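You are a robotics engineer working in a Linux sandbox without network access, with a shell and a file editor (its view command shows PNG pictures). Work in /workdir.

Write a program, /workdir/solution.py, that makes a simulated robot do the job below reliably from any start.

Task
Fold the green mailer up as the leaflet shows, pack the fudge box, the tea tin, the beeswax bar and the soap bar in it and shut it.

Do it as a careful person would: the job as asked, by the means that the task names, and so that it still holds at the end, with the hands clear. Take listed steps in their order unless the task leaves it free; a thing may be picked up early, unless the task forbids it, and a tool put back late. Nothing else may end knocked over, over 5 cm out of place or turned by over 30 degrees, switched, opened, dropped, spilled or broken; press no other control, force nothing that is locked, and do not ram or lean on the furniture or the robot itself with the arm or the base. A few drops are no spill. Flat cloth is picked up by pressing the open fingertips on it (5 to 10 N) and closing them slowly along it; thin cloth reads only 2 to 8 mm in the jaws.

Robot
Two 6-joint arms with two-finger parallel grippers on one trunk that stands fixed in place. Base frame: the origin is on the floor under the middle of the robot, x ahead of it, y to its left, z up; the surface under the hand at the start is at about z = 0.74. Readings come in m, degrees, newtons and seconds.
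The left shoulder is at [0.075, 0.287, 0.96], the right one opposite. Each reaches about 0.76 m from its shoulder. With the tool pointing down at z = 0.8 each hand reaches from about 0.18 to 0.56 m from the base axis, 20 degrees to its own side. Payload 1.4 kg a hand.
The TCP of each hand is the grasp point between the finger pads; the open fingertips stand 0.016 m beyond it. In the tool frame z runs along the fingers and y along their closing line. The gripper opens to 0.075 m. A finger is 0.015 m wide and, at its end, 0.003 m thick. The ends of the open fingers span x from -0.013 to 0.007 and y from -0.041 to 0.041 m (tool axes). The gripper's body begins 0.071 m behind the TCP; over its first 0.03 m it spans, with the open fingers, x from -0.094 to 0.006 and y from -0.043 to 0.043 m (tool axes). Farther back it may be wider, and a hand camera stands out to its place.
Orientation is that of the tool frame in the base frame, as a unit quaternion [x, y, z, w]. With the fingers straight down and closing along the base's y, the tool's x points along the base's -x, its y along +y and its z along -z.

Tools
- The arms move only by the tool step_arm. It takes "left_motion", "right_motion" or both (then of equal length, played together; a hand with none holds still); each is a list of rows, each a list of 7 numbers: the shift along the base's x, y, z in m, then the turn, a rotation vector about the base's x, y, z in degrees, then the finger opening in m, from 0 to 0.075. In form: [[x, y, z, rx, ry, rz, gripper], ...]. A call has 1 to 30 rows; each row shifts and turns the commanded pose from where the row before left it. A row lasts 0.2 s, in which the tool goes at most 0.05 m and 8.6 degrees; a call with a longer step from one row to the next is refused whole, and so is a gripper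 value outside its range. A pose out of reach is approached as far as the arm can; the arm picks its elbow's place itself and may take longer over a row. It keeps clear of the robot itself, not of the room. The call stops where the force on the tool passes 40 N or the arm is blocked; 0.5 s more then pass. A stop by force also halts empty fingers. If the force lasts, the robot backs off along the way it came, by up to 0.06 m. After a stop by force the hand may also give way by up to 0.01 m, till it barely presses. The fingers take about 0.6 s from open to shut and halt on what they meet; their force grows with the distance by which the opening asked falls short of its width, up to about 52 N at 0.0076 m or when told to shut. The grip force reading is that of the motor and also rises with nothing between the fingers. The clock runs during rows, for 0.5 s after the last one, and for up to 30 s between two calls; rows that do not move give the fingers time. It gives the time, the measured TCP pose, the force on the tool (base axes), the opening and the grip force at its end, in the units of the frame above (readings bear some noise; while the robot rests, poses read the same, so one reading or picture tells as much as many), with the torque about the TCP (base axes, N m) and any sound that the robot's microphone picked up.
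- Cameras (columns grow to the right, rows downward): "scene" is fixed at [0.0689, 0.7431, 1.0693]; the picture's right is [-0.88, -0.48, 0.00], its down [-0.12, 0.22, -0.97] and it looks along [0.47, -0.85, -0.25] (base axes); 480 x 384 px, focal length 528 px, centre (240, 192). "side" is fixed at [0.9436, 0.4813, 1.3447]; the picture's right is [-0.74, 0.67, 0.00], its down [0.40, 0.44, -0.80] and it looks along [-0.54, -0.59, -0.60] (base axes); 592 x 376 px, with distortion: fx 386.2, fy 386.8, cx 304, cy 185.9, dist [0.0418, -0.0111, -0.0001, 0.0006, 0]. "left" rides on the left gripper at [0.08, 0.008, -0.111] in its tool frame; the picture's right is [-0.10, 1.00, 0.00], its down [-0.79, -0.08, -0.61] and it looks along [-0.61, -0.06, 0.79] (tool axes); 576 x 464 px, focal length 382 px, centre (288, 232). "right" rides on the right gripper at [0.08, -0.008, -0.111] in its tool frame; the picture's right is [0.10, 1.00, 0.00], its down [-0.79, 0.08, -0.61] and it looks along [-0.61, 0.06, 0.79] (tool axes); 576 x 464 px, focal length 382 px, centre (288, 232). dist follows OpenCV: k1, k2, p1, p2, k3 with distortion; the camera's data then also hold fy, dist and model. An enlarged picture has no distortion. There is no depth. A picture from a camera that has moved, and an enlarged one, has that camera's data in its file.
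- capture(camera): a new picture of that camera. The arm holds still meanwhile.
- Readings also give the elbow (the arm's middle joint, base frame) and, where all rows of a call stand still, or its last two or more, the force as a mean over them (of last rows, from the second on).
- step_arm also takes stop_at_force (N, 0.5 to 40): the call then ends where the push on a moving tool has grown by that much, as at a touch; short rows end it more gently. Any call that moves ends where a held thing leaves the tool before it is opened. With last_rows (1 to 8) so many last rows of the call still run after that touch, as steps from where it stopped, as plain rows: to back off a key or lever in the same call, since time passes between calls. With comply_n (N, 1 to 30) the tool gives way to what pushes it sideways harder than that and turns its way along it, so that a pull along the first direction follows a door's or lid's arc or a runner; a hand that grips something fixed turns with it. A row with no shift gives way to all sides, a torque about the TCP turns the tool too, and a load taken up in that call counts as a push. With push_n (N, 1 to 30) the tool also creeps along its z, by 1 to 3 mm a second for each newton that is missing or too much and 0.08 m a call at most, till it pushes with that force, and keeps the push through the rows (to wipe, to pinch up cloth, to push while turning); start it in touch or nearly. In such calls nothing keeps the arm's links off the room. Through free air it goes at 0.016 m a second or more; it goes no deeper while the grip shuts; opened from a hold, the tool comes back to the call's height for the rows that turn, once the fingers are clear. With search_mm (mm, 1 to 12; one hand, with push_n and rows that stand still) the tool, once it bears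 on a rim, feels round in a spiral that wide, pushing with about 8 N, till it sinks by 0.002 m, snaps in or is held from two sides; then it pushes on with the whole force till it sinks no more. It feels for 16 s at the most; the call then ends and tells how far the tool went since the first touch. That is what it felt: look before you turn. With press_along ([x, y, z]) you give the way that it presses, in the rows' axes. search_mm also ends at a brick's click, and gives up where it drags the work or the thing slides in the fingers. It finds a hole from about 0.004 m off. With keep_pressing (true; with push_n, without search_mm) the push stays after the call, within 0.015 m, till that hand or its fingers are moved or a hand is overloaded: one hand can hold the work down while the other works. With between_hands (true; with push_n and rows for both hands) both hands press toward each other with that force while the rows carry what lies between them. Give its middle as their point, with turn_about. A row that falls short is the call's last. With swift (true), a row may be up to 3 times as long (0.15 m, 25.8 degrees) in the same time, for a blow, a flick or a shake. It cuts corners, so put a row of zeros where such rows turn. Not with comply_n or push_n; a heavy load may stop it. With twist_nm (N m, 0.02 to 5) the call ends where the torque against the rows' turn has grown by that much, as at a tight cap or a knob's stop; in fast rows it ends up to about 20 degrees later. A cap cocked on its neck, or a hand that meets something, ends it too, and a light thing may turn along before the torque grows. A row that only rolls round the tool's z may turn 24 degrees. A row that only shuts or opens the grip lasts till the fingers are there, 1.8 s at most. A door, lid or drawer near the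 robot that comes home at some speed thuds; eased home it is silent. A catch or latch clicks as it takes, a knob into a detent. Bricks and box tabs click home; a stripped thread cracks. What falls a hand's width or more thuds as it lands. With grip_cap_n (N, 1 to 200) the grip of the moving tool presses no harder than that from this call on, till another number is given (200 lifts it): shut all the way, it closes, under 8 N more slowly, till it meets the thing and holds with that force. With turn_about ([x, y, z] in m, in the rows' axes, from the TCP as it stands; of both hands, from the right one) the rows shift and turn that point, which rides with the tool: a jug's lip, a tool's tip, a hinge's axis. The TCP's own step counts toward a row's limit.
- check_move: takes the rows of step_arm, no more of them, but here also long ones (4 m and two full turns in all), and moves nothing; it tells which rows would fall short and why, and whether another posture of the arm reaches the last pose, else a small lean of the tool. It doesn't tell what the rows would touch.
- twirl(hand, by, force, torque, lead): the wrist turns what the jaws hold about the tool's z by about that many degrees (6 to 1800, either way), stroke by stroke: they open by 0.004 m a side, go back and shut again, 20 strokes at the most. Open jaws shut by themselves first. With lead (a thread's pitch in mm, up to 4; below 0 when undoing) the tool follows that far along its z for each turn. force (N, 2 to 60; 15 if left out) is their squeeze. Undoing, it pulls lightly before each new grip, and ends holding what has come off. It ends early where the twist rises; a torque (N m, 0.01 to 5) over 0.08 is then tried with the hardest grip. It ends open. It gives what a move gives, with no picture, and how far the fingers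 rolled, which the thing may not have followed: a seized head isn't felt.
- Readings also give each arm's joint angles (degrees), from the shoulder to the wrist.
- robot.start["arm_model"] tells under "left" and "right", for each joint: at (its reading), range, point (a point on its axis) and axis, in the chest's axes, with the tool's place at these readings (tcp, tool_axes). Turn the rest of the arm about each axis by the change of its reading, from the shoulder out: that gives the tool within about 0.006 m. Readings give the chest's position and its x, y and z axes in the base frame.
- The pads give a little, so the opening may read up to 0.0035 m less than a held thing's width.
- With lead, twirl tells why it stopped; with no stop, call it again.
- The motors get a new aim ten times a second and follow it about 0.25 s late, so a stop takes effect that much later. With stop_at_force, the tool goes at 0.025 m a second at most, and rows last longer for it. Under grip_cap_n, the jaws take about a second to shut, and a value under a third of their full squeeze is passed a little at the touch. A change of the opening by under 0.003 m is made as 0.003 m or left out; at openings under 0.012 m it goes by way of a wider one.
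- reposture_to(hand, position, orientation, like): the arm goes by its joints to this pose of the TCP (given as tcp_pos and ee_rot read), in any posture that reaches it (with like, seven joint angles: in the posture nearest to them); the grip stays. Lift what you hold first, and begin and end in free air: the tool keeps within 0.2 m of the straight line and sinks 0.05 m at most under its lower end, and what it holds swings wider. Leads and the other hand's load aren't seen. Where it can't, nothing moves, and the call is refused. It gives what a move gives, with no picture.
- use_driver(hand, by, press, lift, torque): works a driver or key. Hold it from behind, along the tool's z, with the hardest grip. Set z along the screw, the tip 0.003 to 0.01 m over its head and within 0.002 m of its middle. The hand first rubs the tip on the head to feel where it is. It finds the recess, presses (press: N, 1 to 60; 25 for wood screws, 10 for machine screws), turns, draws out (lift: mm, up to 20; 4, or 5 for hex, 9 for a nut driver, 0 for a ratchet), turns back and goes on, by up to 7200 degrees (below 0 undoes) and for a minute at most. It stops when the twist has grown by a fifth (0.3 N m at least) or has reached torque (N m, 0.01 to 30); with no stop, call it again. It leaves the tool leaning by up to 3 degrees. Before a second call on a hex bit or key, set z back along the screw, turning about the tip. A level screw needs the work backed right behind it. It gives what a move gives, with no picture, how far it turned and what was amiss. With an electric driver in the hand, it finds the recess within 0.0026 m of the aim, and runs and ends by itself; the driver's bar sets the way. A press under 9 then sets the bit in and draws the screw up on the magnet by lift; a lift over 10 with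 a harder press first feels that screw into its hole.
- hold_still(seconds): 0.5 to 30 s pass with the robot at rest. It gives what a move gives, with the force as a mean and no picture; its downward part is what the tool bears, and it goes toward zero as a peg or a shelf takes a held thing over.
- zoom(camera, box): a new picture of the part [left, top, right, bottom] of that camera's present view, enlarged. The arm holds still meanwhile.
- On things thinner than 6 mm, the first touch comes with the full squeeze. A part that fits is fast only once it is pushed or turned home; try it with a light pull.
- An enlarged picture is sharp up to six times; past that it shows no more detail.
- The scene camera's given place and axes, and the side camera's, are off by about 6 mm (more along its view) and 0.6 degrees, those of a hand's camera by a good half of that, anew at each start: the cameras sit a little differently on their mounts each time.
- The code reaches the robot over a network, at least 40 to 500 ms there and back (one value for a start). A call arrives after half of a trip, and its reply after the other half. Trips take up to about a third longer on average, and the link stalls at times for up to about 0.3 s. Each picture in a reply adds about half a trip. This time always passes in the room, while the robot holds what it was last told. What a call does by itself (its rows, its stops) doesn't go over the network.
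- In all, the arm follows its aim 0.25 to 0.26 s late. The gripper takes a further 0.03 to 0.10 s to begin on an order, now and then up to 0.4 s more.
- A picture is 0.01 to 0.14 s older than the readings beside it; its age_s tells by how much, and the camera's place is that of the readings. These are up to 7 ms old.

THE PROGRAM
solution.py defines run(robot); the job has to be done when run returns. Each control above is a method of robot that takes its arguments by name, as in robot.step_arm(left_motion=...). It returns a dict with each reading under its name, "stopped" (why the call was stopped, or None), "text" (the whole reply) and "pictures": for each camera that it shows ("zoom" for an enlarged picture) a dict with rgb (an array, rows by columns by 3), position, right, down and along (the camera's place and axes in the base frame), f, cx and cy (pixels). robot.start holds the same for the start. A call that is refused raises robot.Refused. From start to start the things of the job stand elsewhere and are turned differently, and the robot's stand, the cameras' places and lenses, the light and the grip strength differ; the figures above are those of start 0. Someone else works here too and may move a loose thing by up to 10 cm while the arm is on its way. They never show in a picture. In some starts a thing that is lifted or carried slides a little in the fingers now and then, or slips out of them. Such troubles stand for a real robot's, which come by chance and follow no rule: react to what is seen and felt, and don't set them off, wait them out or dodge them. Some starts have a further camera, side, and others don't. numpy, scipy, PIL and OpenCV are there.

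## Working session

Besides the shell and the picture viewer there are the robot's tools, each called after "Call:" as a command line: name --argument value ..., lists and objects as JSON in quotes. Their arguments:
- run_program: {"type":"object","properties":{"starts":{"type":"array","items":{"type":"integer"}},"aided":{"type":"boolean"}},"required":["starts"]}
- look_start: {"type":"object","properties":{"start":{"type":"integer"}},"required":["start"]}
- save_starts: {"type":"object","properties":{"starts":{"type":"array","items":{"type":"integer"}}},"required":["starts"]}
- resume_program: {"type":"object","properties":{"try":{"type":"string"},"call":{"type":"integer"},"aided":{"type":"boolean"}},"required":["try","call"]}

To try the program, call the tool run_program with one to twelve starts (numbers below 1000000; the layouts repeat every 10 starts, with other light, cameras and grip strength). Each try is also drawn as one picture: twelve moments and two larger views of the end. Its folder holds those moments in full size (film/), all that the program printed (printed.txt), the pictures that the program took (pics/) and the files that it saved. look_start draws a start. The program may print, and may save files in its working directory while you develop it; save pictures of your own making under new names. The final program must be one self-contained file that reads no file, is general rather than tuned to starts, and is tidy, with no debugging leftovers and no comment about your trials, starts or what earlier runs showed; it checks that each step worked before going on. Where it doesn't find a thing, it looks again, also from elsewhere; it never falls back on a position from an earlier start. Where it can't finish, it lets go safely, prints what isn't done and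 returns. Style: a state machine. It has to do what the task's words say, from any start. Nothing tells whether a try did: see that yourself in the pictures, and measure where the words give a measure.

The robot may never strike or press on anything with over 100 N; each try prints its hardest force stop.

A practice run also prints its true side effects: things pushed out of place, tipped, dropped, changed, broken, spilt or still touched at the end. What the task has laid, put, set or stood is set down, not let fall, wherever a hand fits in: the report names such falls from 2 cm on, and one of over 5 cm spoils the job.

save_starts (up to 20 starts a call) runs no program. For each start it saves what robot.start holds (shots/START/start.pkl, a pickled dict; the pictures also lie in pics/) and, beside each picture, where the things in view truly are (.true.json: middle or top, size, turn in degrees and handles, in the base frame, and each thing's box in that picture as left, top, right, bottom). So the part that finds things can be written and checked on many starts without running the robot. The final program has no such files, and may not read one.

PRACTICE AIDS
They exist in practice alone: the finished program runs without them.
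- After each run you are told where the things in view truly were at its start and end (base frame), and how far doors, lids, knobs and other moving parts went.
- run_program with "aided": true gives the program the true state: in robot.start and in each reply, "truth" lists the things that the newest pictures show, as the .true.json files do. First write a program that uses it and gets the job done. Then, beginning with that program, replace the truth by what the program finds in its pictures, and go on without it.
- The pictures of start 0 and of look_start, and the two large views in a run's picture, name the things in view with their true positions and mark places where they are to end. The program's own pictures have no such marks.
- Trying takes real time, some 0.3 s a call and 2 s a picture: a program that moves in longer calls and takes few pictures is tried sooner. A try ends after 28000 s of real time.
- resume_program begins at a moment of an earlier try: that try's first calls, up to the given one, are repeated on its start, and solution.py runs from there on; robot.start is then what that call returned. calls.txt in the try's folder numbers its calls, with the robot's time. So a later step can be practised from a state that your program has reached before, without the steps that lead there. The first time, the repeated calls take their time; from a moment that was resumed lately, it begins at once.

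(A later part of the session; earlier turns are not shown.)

```bash
cd /workdir/dev; cat h_fold.py e6.py
```

```text
# ---------------------------------------------------------------- folding
# Poses are given in mm and degrees for the right hand, and are mirrored for the left one.

WORKPLACE = Frame((0.38, 0, TABLE), turn(Z, -90))


def posed(mailer, arm, x, y, z, heading, lean, bank):
    """A fingertip frame in the mailer's frame; heading 0 is toward the lid."""
    s = -arm.side
    return mailer.frame @ Frame(vec(s * x, y, z) * MM, aim(90 + s * heading, lean, s * bank))


def by_finger(frame, side, gap):
    """The frame that puts the finger on tool side `side` where `frame` is."""
    return frame @ Frame((0, -side * gap / 2, 0))


def pinching(mailer, name, angle, along, out, lean, grip, moment=0.0, down=0.0):
    """A pinch on a flap that stands at `angle`; it turns the flap with `moment` and presses its crease down."""
    flap = mailer.flap(name, angle)
    frame, axis = flap @ Frame((along * MM, out * MM, 0), turn(X, -90) @ aim(180, lean)), np.cross(*flap.axes.T[1:])
    lever = flap.origin - frame.origin
    return Stop(frame, grip, -down * Z, moment * axis + np.cross(lever - axis * (lever @ axis), -down * Z))


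def raised(stop, height):
    return Stop(stop.frame.shifted(height * Z), stop.grip)


def withdrawn(stop, length):
    return Stop(stop.frame @ Frame((0, 0, -length)), stop.grip)


def loaded(frame, grip, force, moments):
    """A stop that exerts `force`, and the least torque with which each of the flaps' creases gets its moment."""
    axes = np.array([np.cross(*flap.axes.T[1:]) for flap, _ in moments])
    missing = [moment - axis @ np.cross(frame.origin - flap.origin, force) for axis, (flap, moment) in zip(axes, moments)]
    return Stop(frame, grip, force, np.linalg.lstsq(axes, missing, rcond=None)[0])


# How an ear is pinched to overfold its wall: the place on it, the tool's slant, the ear's angle by the wall's.
EAR_GRIPS = {"front": ((37, 25), 39, ([52, 75, 95, 120, 145, 162], [30, 10, -2, -13, -26, -42])),
             "back": ((38, 41), 31, ([25, 50, 70, 92, 120, 152], [66, 60, 30, -8, -14, -17]))}


# The hand's heading, lean and bank while it pushes an ear, by the ear's angle.
EAR_PUSHES = {"front": ([-8, 70, 145], [(-72, 0, 30), (-69, -21, 23), (-63, -32, 20)]),
              "back": ([25, 85, 145], [(-4, -12, 52), (-11, 22, 54), (-10, 41, 35)])}


def ear_pinch(mailer, arm, wall, grip, moment=0.0, down=0.0, bend=None):
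    (up, out), slant, bends = EAR_GRIPS[wall]
    name, side = f"{arm.name} {wall} ear", mailer.flap(wall)
    angle = np.degrees(np.arctan2(side.axes[2, 1], side.axes[2, 2]))
    bend = np.interp(angle, *bends) if bend is None else bend
    ear = mailer.flap(name, bend)
    frame = ear @ Frame((up * MM, out * MM, 0), turn(X, -90) @ turn(Y, slant) @ aim(0))
    inward = -unit(mailer.flap(wall, 0).axes[:, 1] * (X + Y))
    push = min(down * np.interp(angle, [110, 135], [0.2, 0]), moment / (up * MM)) * inward - down * Z
    stop = loaded(frame, grip, push, [(side, moment), (ear, np.sign(bend) * resistance("ear", abs(bend)) * (down > 0))])
    stop.mailer = mailer.bent({name: bend})
    return stop


class Folder:
    """The hands' work on the mailer, and what is known of its state."""

    def __init__(self, rig, mailer):
        self.rig, self.mailer = rig, mailer

    def lookout(self, arm):
        return Stop(Frame((0.33, arm.side * 0.27, 0.975), aim(-arm.side * 70, 14)), OPEN)

    def observe(self, doubts=(), cameras=SIDE, rocking=False):
        rig = self.rig
        views = [rig.look(rig.arms[name]) if name in SIDE else rig.watch(name, self.mailer.corners()) for name in cameras]
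        self.mailer, share = refit(views, self.mailer, doubts, rocking)
        return share

    def survey(self, doubts=(), rocking=False):
        self.rig.travel({arm: self.lookout(arm) for arm in self.rig.arms.values()}, rest=3)
        return self.observe(doubts, rocking=rocking)

    def hold(self, arm, x, y, heading, lean, bank, force=20, over=0.07):
        """Press the mailer on the table with the shut fingertips."""
        frame = posed(self.mailer.rocked(0), arm, x, y, 3, heading, lean, bank) @ Frame((-0.006 * np.sign(lean), 0, 0))
        spot = Stop(frame, SHUT)
        self.rig.travel({arm: raised(spot, over)})
        self.rig.move({arm: raised(spot, 0.01)}, 0.15)
        self.rig.settle(arm, within=0.003)
        self.rig.move({arm: [Stop(frame, SHUT, -3 * Z), Stop(frame, SHUT, -force * Z)]}, 0.08)

    def let_go(self, arm, height=0.07):
        spot = Stop(arm.goal)
        self.rig.move({arm: [spot, raised(spot, 0.01), raised(spot, height)]}, 0.15, rest=0)

    def lift_front(self):
        """Hold the back wall and swing the floor up by the front edge: that leaves the edge and the lid in the air."""
        rig, arm, mailer = self.rig, self.rig.right, self.mailer.rocked(0)
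        hinge, outward, bias = mailer.frame @ vec(0.062, BACK_Y, 0), -mailer.frame.axes[:, 1], np.zeros(3)

        def edge(angle, off=0.0, inward=0.0, lift=0.0, down=0.0):
            flap = mailer.rocked(angle).bent({"front": 0.4 * min(angle, 15)}).flap("front")
            point = flap @ vec(0.062, WALL + off, -CARD / 2)
            radial = unit(point - hinge)
            axes = mailer.flap("front", 0).axes @ turn(X, min(1.2 * angle, 14) - 3.5) @ aim(180)
            force = -inward * radial + lift * np.cross(radial, mailer.frame.axes[:, 0]) - down * Z
            return Stop(by_finger(Frame(point + bias, axes), -1, OPEN), OPEN, force)

        self.hold(rig.left, 50, 109, 90, 35, 0)
        rig.move({arm: [raised(edge(0, 0.007), height) for height in (0.07, 0.02, 0.008)]}, 0.2, rest=3)
        rig.settle(arm, within=0.002)
        rig.move({arm: edge(0, 0.006, down=2)}, 0.03)
        bias = (arm.tip.origin - arm.goal.origin) * Z
        rig.move({arm: [edge(0, -0.002, down=1.5), edge(0, 0, 5, down=2), edge(0, 0, 5, down=15), edge(0, 0, 8, down=15)]}, 0.06)
        rig.move({arm: [edge(angle, 0, 8, 2.4 * min(1, angle / 14)) for angle in (0, 5, 10, 15, 20, 25, 30, 36)]}, 0.1)
        rig.move({arm: [edge(30, 0, 8, 1.2), edge(25, 0, 8, 1.2), edge(19, 0, 5), edge(18), edge(18, 0.012)]}, 0.08)
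        self.mailer = mailer.rocked(10).bent({"back": 10})

    def fold_front(self, lift=62, most=130):
        rig, arm = self.rig, self.rig.right
        mailer = self.mailer.rocked(0)

        def pinch(angle, out, grip, moment=0.0, down=0.0):
            return pinching(mailer, "front", angle, 65, out, 33, grip, moment, down)

        def lifted(tilt, angle=45, most=0):
            state, moment = mailer.rocked(tilt), resistance("front", angle, 62)
            force = state.frame.axes @ vec(0, 3 * (not most), (resistance("back", tilt, most) - moment) / (2 * BACK_Y))
            return loaded(pinching(state, "front", angle, 65, 30, 33, SHUT).frame, SHUT, force, [(state.flap("front"), moment)])

        def beside(height):
            axes = pinch(70, 0, OPEN).frame.axes
            return Stop(by_finger(Frame(mailer.frame @ vec(0.065, FRONT_Y - WALL - 0.011, height), axes), 1, OPEN), OPEN)

        rig.move({arm: beside(0.06)}, 0.15, rest=2)
        self.observe((), ("right", "scene"), rocking=True)
        mailer = self.mailer.rocked(0)
        rig.move({arm: [beside(0.04), beside(0.012)]}, 0.1)
        rig.settle(arm, within=0.002)
        rig.move({arm: [pinch(62, 30, 0.06), pinch(62, 30, 0.025)]}, 0.08)
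        rig.move({arm: pinch(62, 30, SHUT, 0.35, 5)}, 0.08, rest=3)
        rig.move({arm: [lifted(20, 55), lifted(35, 48), lifted(48), lifted(lift)]}, 0.1, rest=2)
        rig.move({arm: [lifted(45, most=lift), lifted(springback(lift), most=lift)]}, 0.1)
        self.let_go(rig.left)
        rig.move({rig.left: self.lookout(rig.left)}, 0.25)
        rig.move({arm: [lifted(12, 52, lift), pinch(62, 30, SHUT, 0.35, 5)]}, 0.1)
        rig.move({arm: [pinch(angle, 30, SHUT, min(0.8, angle / 120), min(16, angle / 6)) for angle in np.linspace(70, most, 6)]}, 0.1, rest=2)
        rest = most - 46
        rig.move({arm: [pinch(rest + 25, 30, SHUT, 0.45, 12), pinch(rest + 10, 30, SHUT, 0.2, 7), pinch(rest, 30, SHUT, 0, 2)]}, 0.1)
        rig.move({arm: pinch(rest, 30, 0.04)}, 0.1, rest=3)
        rig.move({arm: [pinch(rest, 90, 0.04), raised(pinch(rest, 90, 0.04), 0.06)]}, 0.15, rest=0)
        self.mailer = mailer.bent({"front": rest, "back": springback(lift) - 7})

    def take_front_ears(self):
        rig, mailer, spots = self.rig, self.mailer, {}
        for arm in rig.arms.values():
            frame, ear = ear_pinch(mailer, arm, "front", OPEN).frame, mailer.flap(arm.name + " front ear")
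            spots[arm] = Stop(frame.shifted(ear.axes[:, 2] * (ear.axes[:, 2] @ (ear.origin - frame.origin))), 0.05)
        rig.travel({arm: raised(withdrawn(spot, 0.05), 0.03) for arm, spot in spots.items()})
        rig.move({arm: withdrawn(spot, 0.045) for arm, spot in spots.items()}, 0.2, rest=2)
        rig.settle(*spots, within=0.003)
        rig.move(spots, 0.08)
        rig.move({arm: ear_pinch(mailer, arm, "front", SHUT) for arm in spots}, 0.05, rest=4)

    def take_back_ears(self):
        """Squeeze the two ears by their edges so that they bend up, then pinch them."""
        rig, mailer, arms = self.rig, self.mailer, self.rig.arms.values()
        bias = {arm: np.zeros(3) for arm in arms}

        def scoop(arm, bend, off=0.0, force=0.0, gap=0.06, down=0.0):
            name, pinch = arm.name + " back ear", ear_pinch(mailer, arm, "back", gap)
            inward, axes = pinch.mailer.flap(name).axes[:, 2], pinch.frame.axes
            low, edge = (mailer.flap(name, angle) @ vec(0.04, 0.061 + off, -CARD / 2) for angle in (0, bend))
            depth = min((low[2] - TABLE - 0.002) / -axes[2, 2], 0.02)
            stop = Stop(Frame(edge + gap / 2 * inward + depth * axes[:, 2] + bias[arm], axes), gap,
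                        -force * mailer.flap(name, 0).axes[:, 1] - down * Z)
            stop.mailer = mailer.bent({name: bend})
            return stop

        rig.travel({arm: Stop(scoop(arm, 0, 0.02).frame.shifted(vec(-0.04, 0, 0.05)), 0.06) for arm in arms})
        rig.move({arm: raised(scoop(arm, 0, 0.012), 0.012) for arm in arms}, 0.1, rest=2)
        rig.settle(*arms, within=0.002)
        rig.move({arm: [scoop(arm, 0, 0.01), scoop(arm, 0, 0.01, down=3)] for arm in arms}, 0.04, rest=2)
        bias = {arm: (arm.tip.origin - arm.goal.origin) * Z for arm in arms}
        rig.move({arm: [scoop(arm, 0, 0.01, down=1), scoop(arm, 0, 0, 1, down=1), scoop(arm, 0, 0, 3, down=1)] for arm in arms}, 0.05)
        rig.move({arm: [scoop(arm, bend, 0, 3) for bend in (10, 20, 30)] for arm in arms}, 0.08)
        rig.move({arm: [scoop(arm, bend, 0, 2.5) for bend in (38, 46, 54)] for arm in arms}, 0.06)
        rig.move({arm: scoop(arm, 62, 0, 2, 0.014) for arm in arms}, 0.03)
        rig.move({arm: ear_pinch(mailer, arm, "back", 0.014, down=1) for arm in arms}, 0.04, rest=2)
        rig.move({arm: ear_pinch(mailer, arm, "back", SHUT) for arm in arms}, 0.05, rest=3)

    def overfold(self, wall, start, most=156):
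        """With both ears pinched: fold a wall nearly flat, so that it springs back to upright."""
        rig, mailer, arms = self.rig, self.mailer.rocked(0), self.rig.arms.values()
        before, rest = mailer.angles[wall] / 0.565 + 8, 88 if wall == "front" else 94
        downs = [2, 5, 10, 14, 15] if wall == "front" else [1, 2, 3, 8, 14]
        placed = Mailer(WORKPLACE, mailer.angles)

        def pinch(arm, angle, before, rock=0, firm=1.0):
            down = 0 if rock else np.interp(angle, [23, 60, 90, 120, 162], downs) * firm
            stop = ear_pinch(mailer.rocked(rock).bent({wall: angle}), arm, wall, SHUT, resistance(wall, angle, before) / 2, down)
            if wall == "back" and before < 150:
                stop.frame = stop.frame.shifted(np.interp(angle, [60, 80, 105, 125], [0, 0.012, 0.012, 0]) * Z)
            return stop

        for way in (*start, [(0, 105), (0, 120)], [(0, 135), (0, 145)], [(0, most)]):
            rig.move({arm: [pinch(arm, angle, before, rock) for rock, angle in way] for arm in arms}, 0.1, rest=2)
            mailer = placed if way is start[0] and wall == "back" else mailer
        rig.move({arm: [pinch(arm, angle, 164) for angle in (148, 135, 120, 105)] + [pinch(arm, rest, 164, firm=0.3)] for arm in arms}, 0.1, rest=2)
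        mailer = placed
        rig.move({arm: pinch(arm, rest, 164, firm=0.05) for arm in arms}, 0.05, rest=2)
        self.mailer = mailer.bent({wall: 88})
        if wall == "back":
            rig.move({arm: [ear_pinch(mailer.bent({wall: 78}), arm, wall, SHUT, bend=bend) for bend in (10, 35, 60, 30)] for arm in arms}, 0.12)
            self.mailer = mailer.bent({wall: 84, "left back ear": 28, "right back ear": 28})
        self.drop_ears()

    def drop_ears(self):
        spots = {arm: Stop(arm.goal, 0.03) for arm in self.rig.arms.values()}
        self.rig.move(spots, 0.05, rest=3)
        self.rig.move({arm: [withdrawn(spot, 0.045), raised(withdrawn(spot, 0.05), 0.04)] for arm, spot in spots.items()}, 0.1, rest=0)

    def raise_front(self):
        self.take_front_ears()
        self.overfold("front", [[(max(-self.mailer.tilt, 0) / 2, 75), (0, 82), (0, 92)]])

    def raise_back(self):
        self.take_back_ears()
        self.overfold("back", [[(0, 35), (0, 50)], [(0, 60), (0, 70)], [(0, 81), (0, 92)]])

    def fold_ear(self, arm, wall, most=145):
        """Push an ear round with the shut fingertips, so far that it stays turned in."""
        rig, mailer, name = self.rig, self.mailer.rocked(0), f"{arm.name} {wall} ear"
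        angles, attitudes = EAR_PUSHES[wall]

        def push(angle, off=0.0, before=0):
            flap, attitude = mailer.flap(name, angle), [np.interp(angle, angles, v) for v in zip(*attitudes)]
            frame = Frame(flap @ vec(0.026, 0.047, -0.006 - off), posed(mailer, arm, 0, 0, 0, *attitude).axes)
            stop = Stop(frame, SHUT, (off == 0) * 0.4 * resistance("ear", angle, before) / 0.047 * flap.axes[:, 2])
            stop.mailer = mailer.bent({name: angle})
            return stop

        now, rest = mailer.angles[name], springback(most)
        rig.travel({arm: raised(withdrawn(push(now, 0.015), 0.06), 0.03)})
        rig.move({arm: withdrawn(push(now, 0.012), 0.04)}, 0.15, rest=2)
        rig.settle(arm, within=0.003)
        rig.move({arm: push(now, 0.008)}, 0.08)
        for part in np.linspace(now, most, 9).reshape(3, 3):
            rig.move({arm: [push(angle, before=now / 0.565 + 8) for angle in part]}, 0.1)
        rig.move({arm: [push(angle, before=most) for angle in np.linspace(most, rest, 5)] + [push(rest - 5, 0.01)]}, 0.1)
        rig.move({arm: raised(withdrawn(push(rest - 5, 0.012), 0.06), 0.05)}, 0.15, rest=0)
        self.mailer = mailer.bent({name: rest})

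    def fold_ears(self, arm):
        other = self.rig.other(arm)
        self.hold(other, 38, 8, 90, 25, -10, 18, 0.1)
        for wall in ("back", "front"):
            self.fold_ear(arm, wall)
        self.rig.travel({arm: self.lookout(arm)})
        self.let_go(other, 0.1)

    def curled(self, arm, outer, roll):
        """The mailer with an outer wall at an angle, and its inner wall rolled over it by another."""
        top = min(0.9 * roll, 95)
        return self.mailer.rocked(0).bent({arm.name + " outer": outer, arm.name + " top": top, arm.name + " inner": roll - top})

    def lift_side(self, arm, most=27):
        """Curl a side flap off the table by its edge, with the pad of one finger."""
        rig, bias = self.rig, np.zeros(3)
        table = self.mailer.rocked(0).flap(arm.name + " outer", 0).axes

        def edge(angle, off=0.0, force=0.0, lift=0.0, down=0.0):
            mailer = self.curled(arm, angle, 1.3 * angle)
            point = mailer.flap(arm.name + " inner") @ vec(-0.03, INNER + off, -CARD / 2)
            axes = table @ turn(X, 0.3 * angle - 3.5) @ aim(0)
            push = -force * mailer.flap(arm.name + " outer").axes[:, 1] + (lift - down) * Z
            stop = Stop(by_finger(Frame(point + bias, axes), 1, OPEN), OPEN, push)
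            stop.mailer = mailer
            return stop

        rig.travel({arm: raised(edge(0, 0.015), 0.09)})
        rig.move({arm: [raised(edge(0, 0.007), height) for height in (0.02, 0.008)]}, 0.2, rest=3)
        rig.settle(arm, within=0.002)
        rig.move({arm: edge(0, 0.006, down=2)}, 0.03)
        bias = (arm.tip.origin - arm.goal.origin) * Z
        rig.move({arm: [edge(0, -0.002, down=1.5), edge(0, 0, 4, down=2), edge(0, 0, 4, down=15), edge(0, 0, 5, down=15)]}, 0.06)
        for part in np.linspace(0, most, 9).reshape(3, 3):
            rig.move({arm: [edge(angle, 0, 5, 0.5) for angle in part]}, 0.1)
        rest = springback(most)
        rig.move({arm: [edge(angle, 0, force) for angle, force in ((most - 5, 3), (rest + 4, 2), (rest, 0))] + [edge(rest, 0.015)]}, 0.08)
        self.mailer = self.curled(arm, rest, 1.3 * rest)

    def roll_way(self, arm):
        table = self.mailer.rocked(0).flap(arm.name + " outer", 0)

        def rolling(outer, roll, reach, height=None, gap=0.0, bank=45.0, off=0.0, firm=0.5):
            """One fingertip `reach` along the inner wall, the other `height` up the outer wall or else in the air."""
            mailer = self.curled(arm, outer, roll)
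            wall, flap = mailer.flap(arm.name + " outer"), mailer.flap(arm.name + " inner")
            upper = flap @ vec(-0.008, reach * MM, -CARD / 2 - off * MM)
            force = firm * resistance("side", min(roll, 100)) / ((reach + 3) * MM) * flap.axes[:, 2]
            axis = np.cross(*wall.axes.T[1:])
            if height is None:
                lower = upper + gap * MM * table.axes @ turn(X, -bank)[:, 1]
                support = 0 * force
            else:
                lower = wall @ vec(-0.008, height * MM, -CARD / 2)
                moment = firm * resistance("side", outer) - np.cross(upper - wall.origin, force) @ axis
                support = max(moment, 0) / 0.055 * wall.axes[:, 2]
                _, across, up = (lower - upper) @ table.axes
                bank = max(np.degrees(np.arctan2(-up, across)), 0)
            frame = Frame((upper + lower) / 2, table.axes @ turn(X, -bank) @ aim(0, 24))
            stop = Stop(frame, np.linalg.norm(upper - lower), force + support, np.cross(upper - frame.origin, force) + np.cross(wall @ vec(0, 0.055, 0) - frame.origin, support))
            stop.mailer = mailer
            return stop

        now = self.mailer.angles[arm.name + " outer"], self.mailer.angles[arm.name + " top"] + self.mailer.angles[arm.name + " inner"]
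        entry = [rolling(*now, 78, off=17, firm=0), rolling(*now, 44, off=12, firm=0)]
        way = [rolling(30, 20, 42, gap=12, off=4), rolling(42, 24, 38, gap=22, bank=46, off=4), rolling(54, 28, 35, gap=35, bank=48, off=3),
               rolling(66, 32, 35, gap=48, bank=50, off=3), rolling(78, 38, 38, gap=54, bank=50, off=2), rolling(88, 50, 42, gap=62, bank=46, off=1),
               rolling(90, 75, 44, 42), rolling(90, 100, 45, 42), rolling(90, 120, 45, 38), rolling(90, 136, 45, 32),
               rolling(90, 150, 45, 26), rolling(90, 164, 45, 21), rolling(90, 176, 45, 19)]
        return entry, way

    def roll_side(self, arm):
        rig = self.rig
        entry, way = self.roll_way(arm)
        rig.move({arm: [raised(entry[0], 0.03), entry[0]]}, 0.12)
        rig.settle(arm, within=0.002)
        rig.move({arm: entry[1]}, 0.06)
        for stop in way:
            rig.move({arm: stop}, 0.08)
        rig.move({arm: Stop(way[-1].frame, SHUT)}, rest=4)
        rig.move({arm: Stop(way[-1].frame, 0.03)}, rest=3)
        rig.move({arm: withdrawn(Stop(way[-1].frame, 0.03), 0.07)}, 0.1)
        self.mailer = self.curled(arm, 90, 180)
def run(robot):
    job,spy,rig,L,R,f=begin('058*/e',robot)
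    f.hold(L,58, 8, 90, 29, -10, 18, 0.1); f.lift_side(R); dump(job,spy,'l'); f.roll_side(R)
    snap(rig,f.mailer.frame,'a',('side','right'),[(x,y,z) for x in (0,.15) for y in (-.08,.08) for z in (0,.08)])
```

```bash
cd /workdir/dev; cat b_arm.py e_rig.py
```

```text
# ---------------------------------------------------------------- the arms

SIDE = {"left": 1, "right": -1}
JOINTS = [0, 1, 3, 4, 5, 6]
TIP = Frame((0, 0, 0.016))
WRIST = vec(-0.044, 0, -0.182)
OPEN, SHUT = 0.075, 0.0
STIFFNESS = vec(80, 80, 80, 10, 10, 10)           # N m per radian, joint by joint
DRAG = np.radians([0.2, 0.8, 0.55, 0.33, 0.38, 0.48])  # how far a joint trails its command
FLEX = np.radians([0.06, 0.05, 0.1, 0.66, 0.6, 0.6])    # radians per N m, unseen by the readings
LINK_MASS = (1.2, 0.9, 0.6, 0.8)

# The arm's error terms and their spreads: joint zeros, sag, backlash, base and camera mount.
ZERO, SAG, LASH, BASE, MOUNT = (slice(6 * k, 6 * k + 6) for k in range(5))
ERROR_SPREAD = np.r_[np.radians([0.7, 0.7, 0.7, 3, 3, 3]), np.radians([0.01, 0.06, 0.1, 0.4, 0.3, 0.01]),
                     np.radians([0.1] * 6), [0.015] * 3, np.radians([0.8] * 3),
                     [0.003] * 3, np.radians([0.4] * 3)]


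def finger_hulls(gap):
    """Convex pieces of the fingers and their rail, in the fingertip frame."""
    sections = [(0.0, -0.006, 0.003), (-0.018, -0.022, 0.007), (-0.046, -0.05, 0.014),
                (-0.066, -0.094, 0.023), (-0.088, -0.094, 0.023)]
    hulls = [[(x, side * (gap / 2 + y), z) for z, back, thick in pair for x in (0.006, back) for y in (0, thick)]
             for side in (1, -1) for pair in zip(sections, sections[1:])]
    hulls.append([(x, y, z) for x in (0.008, -0.096) for y in (-0.05, 0.05) for z in (-0.074, -0.106)])
    return np.array(hulls)


class Arm:
    """One arm: its kinematics as read, and the errors that lie between reading and truth."""

    def __init__(self, name, start):
        model, chest = start["arm_model"][name], vec(*start["chest position"])
        self.name, self.side = name, SIDE[name]
        self.at = np.radians(model["at"])[JOINTS]
        self.range = np.radians(model["range"])[JOINTS]
        self.points = np.array(model["point"])[JOINTS] + chest
        self.axes = np.array([unit(a) for a in np.array(model["axis"])[JOINTS]])
        self.rest = Frame(model["tcp"] + chest, orthonormal(np.array(model["tool_axes"]).T)) @ TIP
        self.error = np.zeros(30)
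        self.read(start)
        self.mount = self.reading.inverse() @ camera_frame(start["pictures"][name])
        self.lose_track()
        self.sense, self.trim, self.drag = np.zeros(6), np.zeros(6), DRAG.copy()
        self.doubt = np.tile(np.diag(np.radians([0.4, 0.2]) ** 2), (6, 1, 1))
        self.grip = self.gap

    def lose_track(self):
        """Take the readings for the command, which is not known exactly."""
        self.sent, self.command, self.wanted = self.reading, self.q.copy(), self.q.copy()
        self.load, self.lost = np.zeros(6), True

    def read(self, reply):
        name = self.name
        self.reading = Frame(reply[name + "_tcp_pos"], Rotation.from_quat(reply[name + "_ee_rot"]).as_matrix()) @ TIP
        self.q = self.solve(self.reading, np.radians(reply[name + "_joint angles"])[JOINTS])[0]
        self.gap = reply[name + "_finger_gap"]

    def chain(self, q):
        """The fingertip frame, and each joint's point and axis, at joint angles q."""
        axes, shift = np.eye(3), np.zeros(3)
        points, lines = np.empty((6, 3)), np.empty((6, 3))
        for j, (line, point, angle) in enumerate(zip(self.axes, self.points, q - self.at)):
            points[j], lines[j] = axes @ point + shift, axes @ line
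            axes = axes @ rot(line * angle)
            shift = points[j] - axes @ point
        return Frame(shift, axes) @ self.rest, points, lines

    def jacobian(self, q):
        tip, points, lines = self.chain(q)
        return tip, np.vstack([np.cross(lines, tip.origin - points).T, lines.T])

    def solve(self, goal, q, offset=0.0):
        """Joint angles for a fingertip frame, and by how much they miss it (m); at a joint's end the turn gives way."""
        weight, (low, high) = vec(1, 1, 1, 0.05, 0.05, 0.05), self.range.T + offset + [[0.01], [-0.01]]
        for _ in range(40):
            tip, jacobian = self.jacobian(q)
            miss, jacobian = goal.minus(tip) * weight, jacobian * weight[:, None]
            slope = miss @ jacobian
            jacobian = jacobian * ~((q <= low) & (slope < 0) | (q >= high) & (slope > 0))
            step = np.linalg.solve(jacobian.T @ jacobian + 1e-6 * np.eye(6), miss @ jacobian)
            if np.abs(step).max() < 2e-5:
                break
            q = np.clip(q + step * min(1, 0.4 / np.abs(step).max()), low, high)
        return q, np.linalg.norm(miss)

    def gravity(self, q):
        tip, points, lines = self.chain(q)
        centres = [points[1:3].mean(0), points[2:4].mean(0), points[4], tip @ vec(-0.044, 0, -0.116)]
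        weights = 9.8 * np.array(LINK_MASS)[:, None] * (np.arange(6) <= np.array([[1], [2], [3], [5]]))
        arms = np.array(centres)[:, None] - points
        return (weights * (arms[..., 0] * lines[:, 1] - arms[..., 1] * lines[:, 0])).sum(0)

    def footing(self, error):
        axes = rot(error[BASE][3:])
        return Frame(self.points[0] - axes @ self.points[0] + error[BASE][:3], axes)

    def true_tip(self, q, lag, error, torque=None):
        torque = self.gravity(q) if torque is None else torque
        bent = q + error[ZERO] + error[SAG] * torque + error[LASH] * np.tanh(lag / 0.002)
        return self.footing(error) @ self.chain(bent)[0]

    def true_mount(self, error):
        return self.mount.nudged(error[MOUNT])

    @property
    def tip(self):
        """Where the fingertips truly are."""
        return self.true_tip(self.q - self.flex(self.q, self.load), self.command - self.q, self.error)

    @property
    def goal(self):
        """Where the fingertips are meant to be."""
        return self.true_tip(self.wanted - self.flex(self.wanted, self.load), np.zeros(6), self.error)

    @property
    def push(self):
        """The force that the fingertips exert, judged by how far the joints stay behind."""
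        levers = self.jacobian(self.q)[1][:3].T / STIFFNESS[:, None]
        return self.load[:3] + np.linalg.lstsq(levers, self.wanted - self.q, rcond=None)[0]

    def hulls(self):
        """Convex pieces that hold the whole arm."""
        tip, (_, shoulder, elbow, knuckle, motor, _) = self.tip, self.chain(self.q)[1]
        wrist, palm, eye = tip @ np.array([WRIST, (-0.044, 0, -0.125), self.mount.origin])
        limbs = [(shoulder, elbow, 0.06), (elbow, knuckle, 0.06), (knuckle, wrist, 0.04), (wrist, palm, 0.032),
                 (wrist, wrist + 0.07 * unit(motor - wrist), 0.034), (palm, eye, 0.007), (eye, eye, 0.025)]
        return [*(tip @ finger_hulls(self.gap)), *(np.r_[a + r * CUBE, b + r * CUBE] for a, b, r in limbs)]

    def flex(self, q, load):
        """How far the links bend back behind the joints' readings under a load."""
        return FLEX * (load @ self.jacobian(q)[1]) if load.any() else 0

    def angles_for(self, goal, near=None, load=np.zeros(6)):
        """The joint readings that put the fingertips truly at `goal`, and the miss (m)."""
        near = self.wanted if near is None else near
        offset = self.error[ZERO] + self.error[SAG] * self.gravity(near)
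        q, miss = self.solve(self.footing(self.error).inverse() @ goal, near + offset, offset)
        return q - self.error[ZERO] - self.error[SAG] * self.gravity(q - offset) + self.flex(q, load), miss

    def learn(self):
        """In free air: revise each joint's offset and drag from where it has come to rest."""
        short = self.wanted - self.q
        for j, sense in enumerate(self.sense):
            doubt, cause = self.doubt[j] + np.diag(np.radians([0.1, 0.05]) ** 2), vec(1, sense)
            gain = doubt @ cause / (cause @ doubt @ cause + np.radians(0.12) ** 2)
            self.doubt[j] = doubt - np.outer(gain, cause @ doubt)
            self.trim[j], self.drag[j] = (self.trim[j], self.drag[j]) + gain * np.clip(short[j], -0.015, 0.015)
        self.drag = np.clip(self.drag, 0.3 * DRAG, 2 * DRAG)
        self.sense = np.where(np.abs(short) > 0.001, np.sign(short), self.sense)

    def outreach(self, frame):
        """The frame, tilted away from the shoulder as far as the arm needs to reach it in comfort."""
        axis = np.cross(unit((frame.origin - self.points[0]) * vec(1, 1, 0)), Z)
        tilted = [Frame(frame.origin, turn(axis, tilt) @ frame.axes) for tilt in range(0, 52, 3)]
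        return max(tilted, key=lambda option: min(self.slack(option), 8))

    def posture(self, goal):
        """As angles_for, whatever the arm's present posture."""
        bearing = -self.side * azimuth(goal @ WRIST - self.points[0])
        seeds = [np.radians([bearing, 40, 80, 50, yaw, roll]) for yaw in (45, 90, 135) for roll in (-80, 0, 80)]
        return self.angles_for(goal, max(seeds, key=lambda q: np.trace(self.chain(q)[0].axes.T @ goal.axes)))

    def slack(self, goal):
        """The least distance of a joint from its end at `goal` (degrees); negative if out of reach."""
        q, miss = self.posture(goal)
        if miss > 0.0002:
            return -1000 * miss
        return np.degrees(min(np.abs(q[:, None] - self.range).min(), q[2] - np.radians(50)))


# ---------------------------------------------------------------- the robot

JOINT_STEP = np.radians([5, 5, 6, 8, 8, 8])


class Trouble(Exception):
    """A step did not work."""


class Stop:
    """A point on a hand's way: the fingertips' frame, their opening, and the force they should exert."""

    def __init__(self, frame, grip=None, force=(0, 0, 0), torque=(0, 0, 0)):
        self.frame = Frame(frame.origin, frame.axes * [1, np.sign(np.linalg.det(frame.axes)), 1])
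        self.grip, self.load = grip, np.r_[force, torque].astype(float)


class Rig:
    """Moves the arms by their true fingertip frames, and takes pictures with corrected cameras."""

    def __init__(self, robot):
        self.robot = robot
        self.arms = {name: Arm(name, robot.start) for name in SIDE}
        self.left, self.right = self.arms.values()
        self.fixed = {name: {k: v for k, v in picture.items() if k != "rgb"} | {"size": picture["rgb"].shape[1::-1]}
                      for name, picture in robot.start["pictures"].items() if name not in SIDE}
        self.corrections = {name: np.zeros(6) for name in self.fixed}
        self.sounds = []

    def other(self, arm):
        return self.right if arm is self.left else self.left

    def absorb(self, reply):
        self.reply = reply
        for arm in self.arms.values():
            arm.read(reply)

    def row(self, arm):
        """The rows that take the arm's command to what is wanted now."""
        jacobian = arm.jacobian(arm.wanted)[1]
        command = arm.wanted + arm.trim + arm.drag * arm.sense + jacobian.T @ arm.load / STIFFNESS
        arm.command = np.clip(command, arm.range[:, 0] + 0.005, arm.range[:, 1] - 0.005)
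        frame = arm.chain(arm.command)[0]
        step = (frame @ TIP.inverse()).minus(arm.sent @ TIP.inverse())
        arm.sent = frame
        return np.r_[step[:3], np.degrees(step[3:]), arm.grip]

    def send(self, rows, **options):
        """Play rows (for each hand a list of equal length), splitting steps that are too long."""
        played = {name: [] for name in rows}
        for steps in zip(*rows.values()):
            parts = int(max(max(np.linalg.norm(s[:3]) / 0.048, np.linalg.norm(s[3:6]) / 8.4) for s in steps)) + 1
            for name, step in zip(rows, steps):
                played[name] += [[*map(float, step[:6] / parts), float(step[6])]] * parts
        for i in range(0, len(next(iter(played.values()))), 30):
            reply = self.robot.step_arm(**{name + "_motion": r[i:i + 30] for name, r in played.items()}, **options)
            self.absorb(reply)
            if reply["stopped"] or "out of reach" in reply["text"]:
                for name in rows:
                    self.arms[name].lose_track()
                raise Trouble(f"the arm stopped short: {reply['stopped'] or 'out of reach'}")

    def move(self, ways, speed=0.15, rest=1, **options):
        """Take each arm through its stops; the arms pass their stops together. `speed` is in m/s."""
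        ways = {arm: way if isinstance(way, list) else [way] for arm, way in ways.items()}
        plans = {arm: [] for arm in ways}
        lasts = {arm: Stop(arm.goal, arm.grip, *arm.load.reshape(2, 3)) for arm in ways}
        for stops in zip(*ways.values()):
            count = 1
            for last, stop in zip(lasts.values(), stops):
                step = stop.frame.minus(last.frame)
                length = max(np.linalg.norm(step[:3]), 0.2 * np.linalg.norm(step[3:]), 0.003 * np.linalg.norm(stop.load - last.load))
                length = max(length, abs(stop.grip - last.grip) / 2 if stop.grip and last.grip else 0)
                count = max(count, int(np.ceil(length / (0.2 * speed) - 0.05)))
            for arm, stop in zip(ways, stops):
                last, plan = lasts[arm], plans[arm]
                grip = last.grip if stop.grip is None else stop.grip
                for share in np.arange(1, count + 1) / count:
                    load = last.load + share * (stop.load - last.load)
                    q, miss = arm.angles_for(last.frame.blend(stop.frame, share), plan[-1][0] if plan else None, load)
                    if miss > 0.012 and share == 1:
                        raise Trouble(f"the {arm.name} hand cannot reach {stop.frame.origin.round(3)}")
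                    plan.append((q, last.grip + share * (grip - last.grip) if grip and last.grip else grip, load))
                lasts[arm] = Stop(stop.frame, grip, *stop.load.reshape(2, 3))
        self.play(plans, rest, **options)

    def travel(self, stops, rest=0):
        """Swing each arm to a stop through free air, joint by joint."""
        ends = {arm: arm.posture(stop.frame) for arm, stop in stops.items()}
        if any(miss > 0.008 for _, miss in ends.values()):
            raise Trouble("a hand cannot reach its place")
        count = 1 + int(max(np.abs((q - arm.wanted) / JOINT_STEP).max() for arm, (q, _) in ends.items()))
        self.play({arm: [(q, arm.grip if stops[arm].grip is None else stops[arm].grip, np.zeros(6))
                         for q in np.linspace(arm.wanted, end, count + 1)[1:]] for arm, (end, _) in ends.items()}, rest)

    def play(self, plans, rest, **options):
        """Run through each arm's joint angles, openings and loads, and stay for `rest` rows."""
        rows = {}
        for arm, plan in plans.items():
            rows[arm.name] = []
            for q, arm.grip, arm.load in plan + plan[-1:] * rest:
                arm.sense = np.clip(arm.sense + (q - arm.wanted) / 0.004, -1, 1)
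                arm.wanted = q
                rows[arm.name].append(self.row(arm))
        self.send(rows, **options)

    def resume(self, arm):
        """In free air: give the arm its place outright, so that later steps start from a known command."""
        arm.sent, arm.lost = arm.chain(arm.wanted)[0], False
        tcp = arm.sent @ TIP.inverse()
        self.absorb(self.robot.reposture_to(
            hand=arm.name, position=tcp.origin.tolist(), orientation=Rotation.from_matrix(tcp.axes).as_quat().tolist(),
            like=np.degrees(np.insert(arm.wanted, 2, 0)).tolist()))

    def settle(self, *arms, within=0.001):
        """In free air: correct the commands till the fingertips are where they are wanted."""
        for _ in range(4):
            rows = {}
            for arm in arms:
                miss = arm.tip.minus(arm.goal)
                if np.linalg.norm(miss[:3]) > within or np.linalg.norm(miss[3:]) > 15 * within:
                    arm.learn()
                    rows[arm.name] = [self.row(arm), self.row(arm)]
            if not rows:
                return
            self.send(rows)

    def grip(self, arm, opening, **options):
        arm.grip = opening
        self.send({arm.name: [self.row(arm)] * 1}, **options)

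    def look(self, arm):
        """A view from the arm's own camera; it notes the joints, for learning the arm's errors."""
        picture = self.robot.capture(camera=arm.name)["pictures"][arm.name]
        arm.q = arm.solve(camera_frame(picture) @ arm.mount.inverse(), arm.q)[0]
        view = View(picture, arm.tip @ arm.true_mount(arm.error), (0.0015, np.radians(0.3)))
        view.q, view.lag, view.gap = arm.q.copy(), arm.command - arm.q, arm.gap
        view.hide(arm.tip @ finger_hulls(arm.gap), 16)
        view.hide(self.other(arm).hulls(), 6)
        return view

    def watch(self, name, points=None):
        """A view from a fixed camera, enlarged to hold `points`."""
        camera = self.fixed[name]
        frame = camera_frame(camera).nudged(self.corrections[name])
        box = np.r_[0, 0, camera["size"]]
        if points is not None:
            local = frame.inverse() @ points
            pixels = local[:, :2] / np.maximum(local[:, 2:], 0.05) * camera["f"] + [camera["cx"], camera["cy"]]
            low, high = np.maximum(pixels.min(0) - 8, 0), np.minimum(pixels.max(0) + 8, camera["size"])
            if (high - low > 20).all():
                box = np.r_[low, high]
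        picture = self.robot.zoom(camera=name, box=[int(b) for b in box])["pictures"]["zoom"]
        view = View(picture, frame, (0.001, np.radians(0.1)))
        view.hide(self.left.hulls() + self.right.hulls(), 6)
        return view
```

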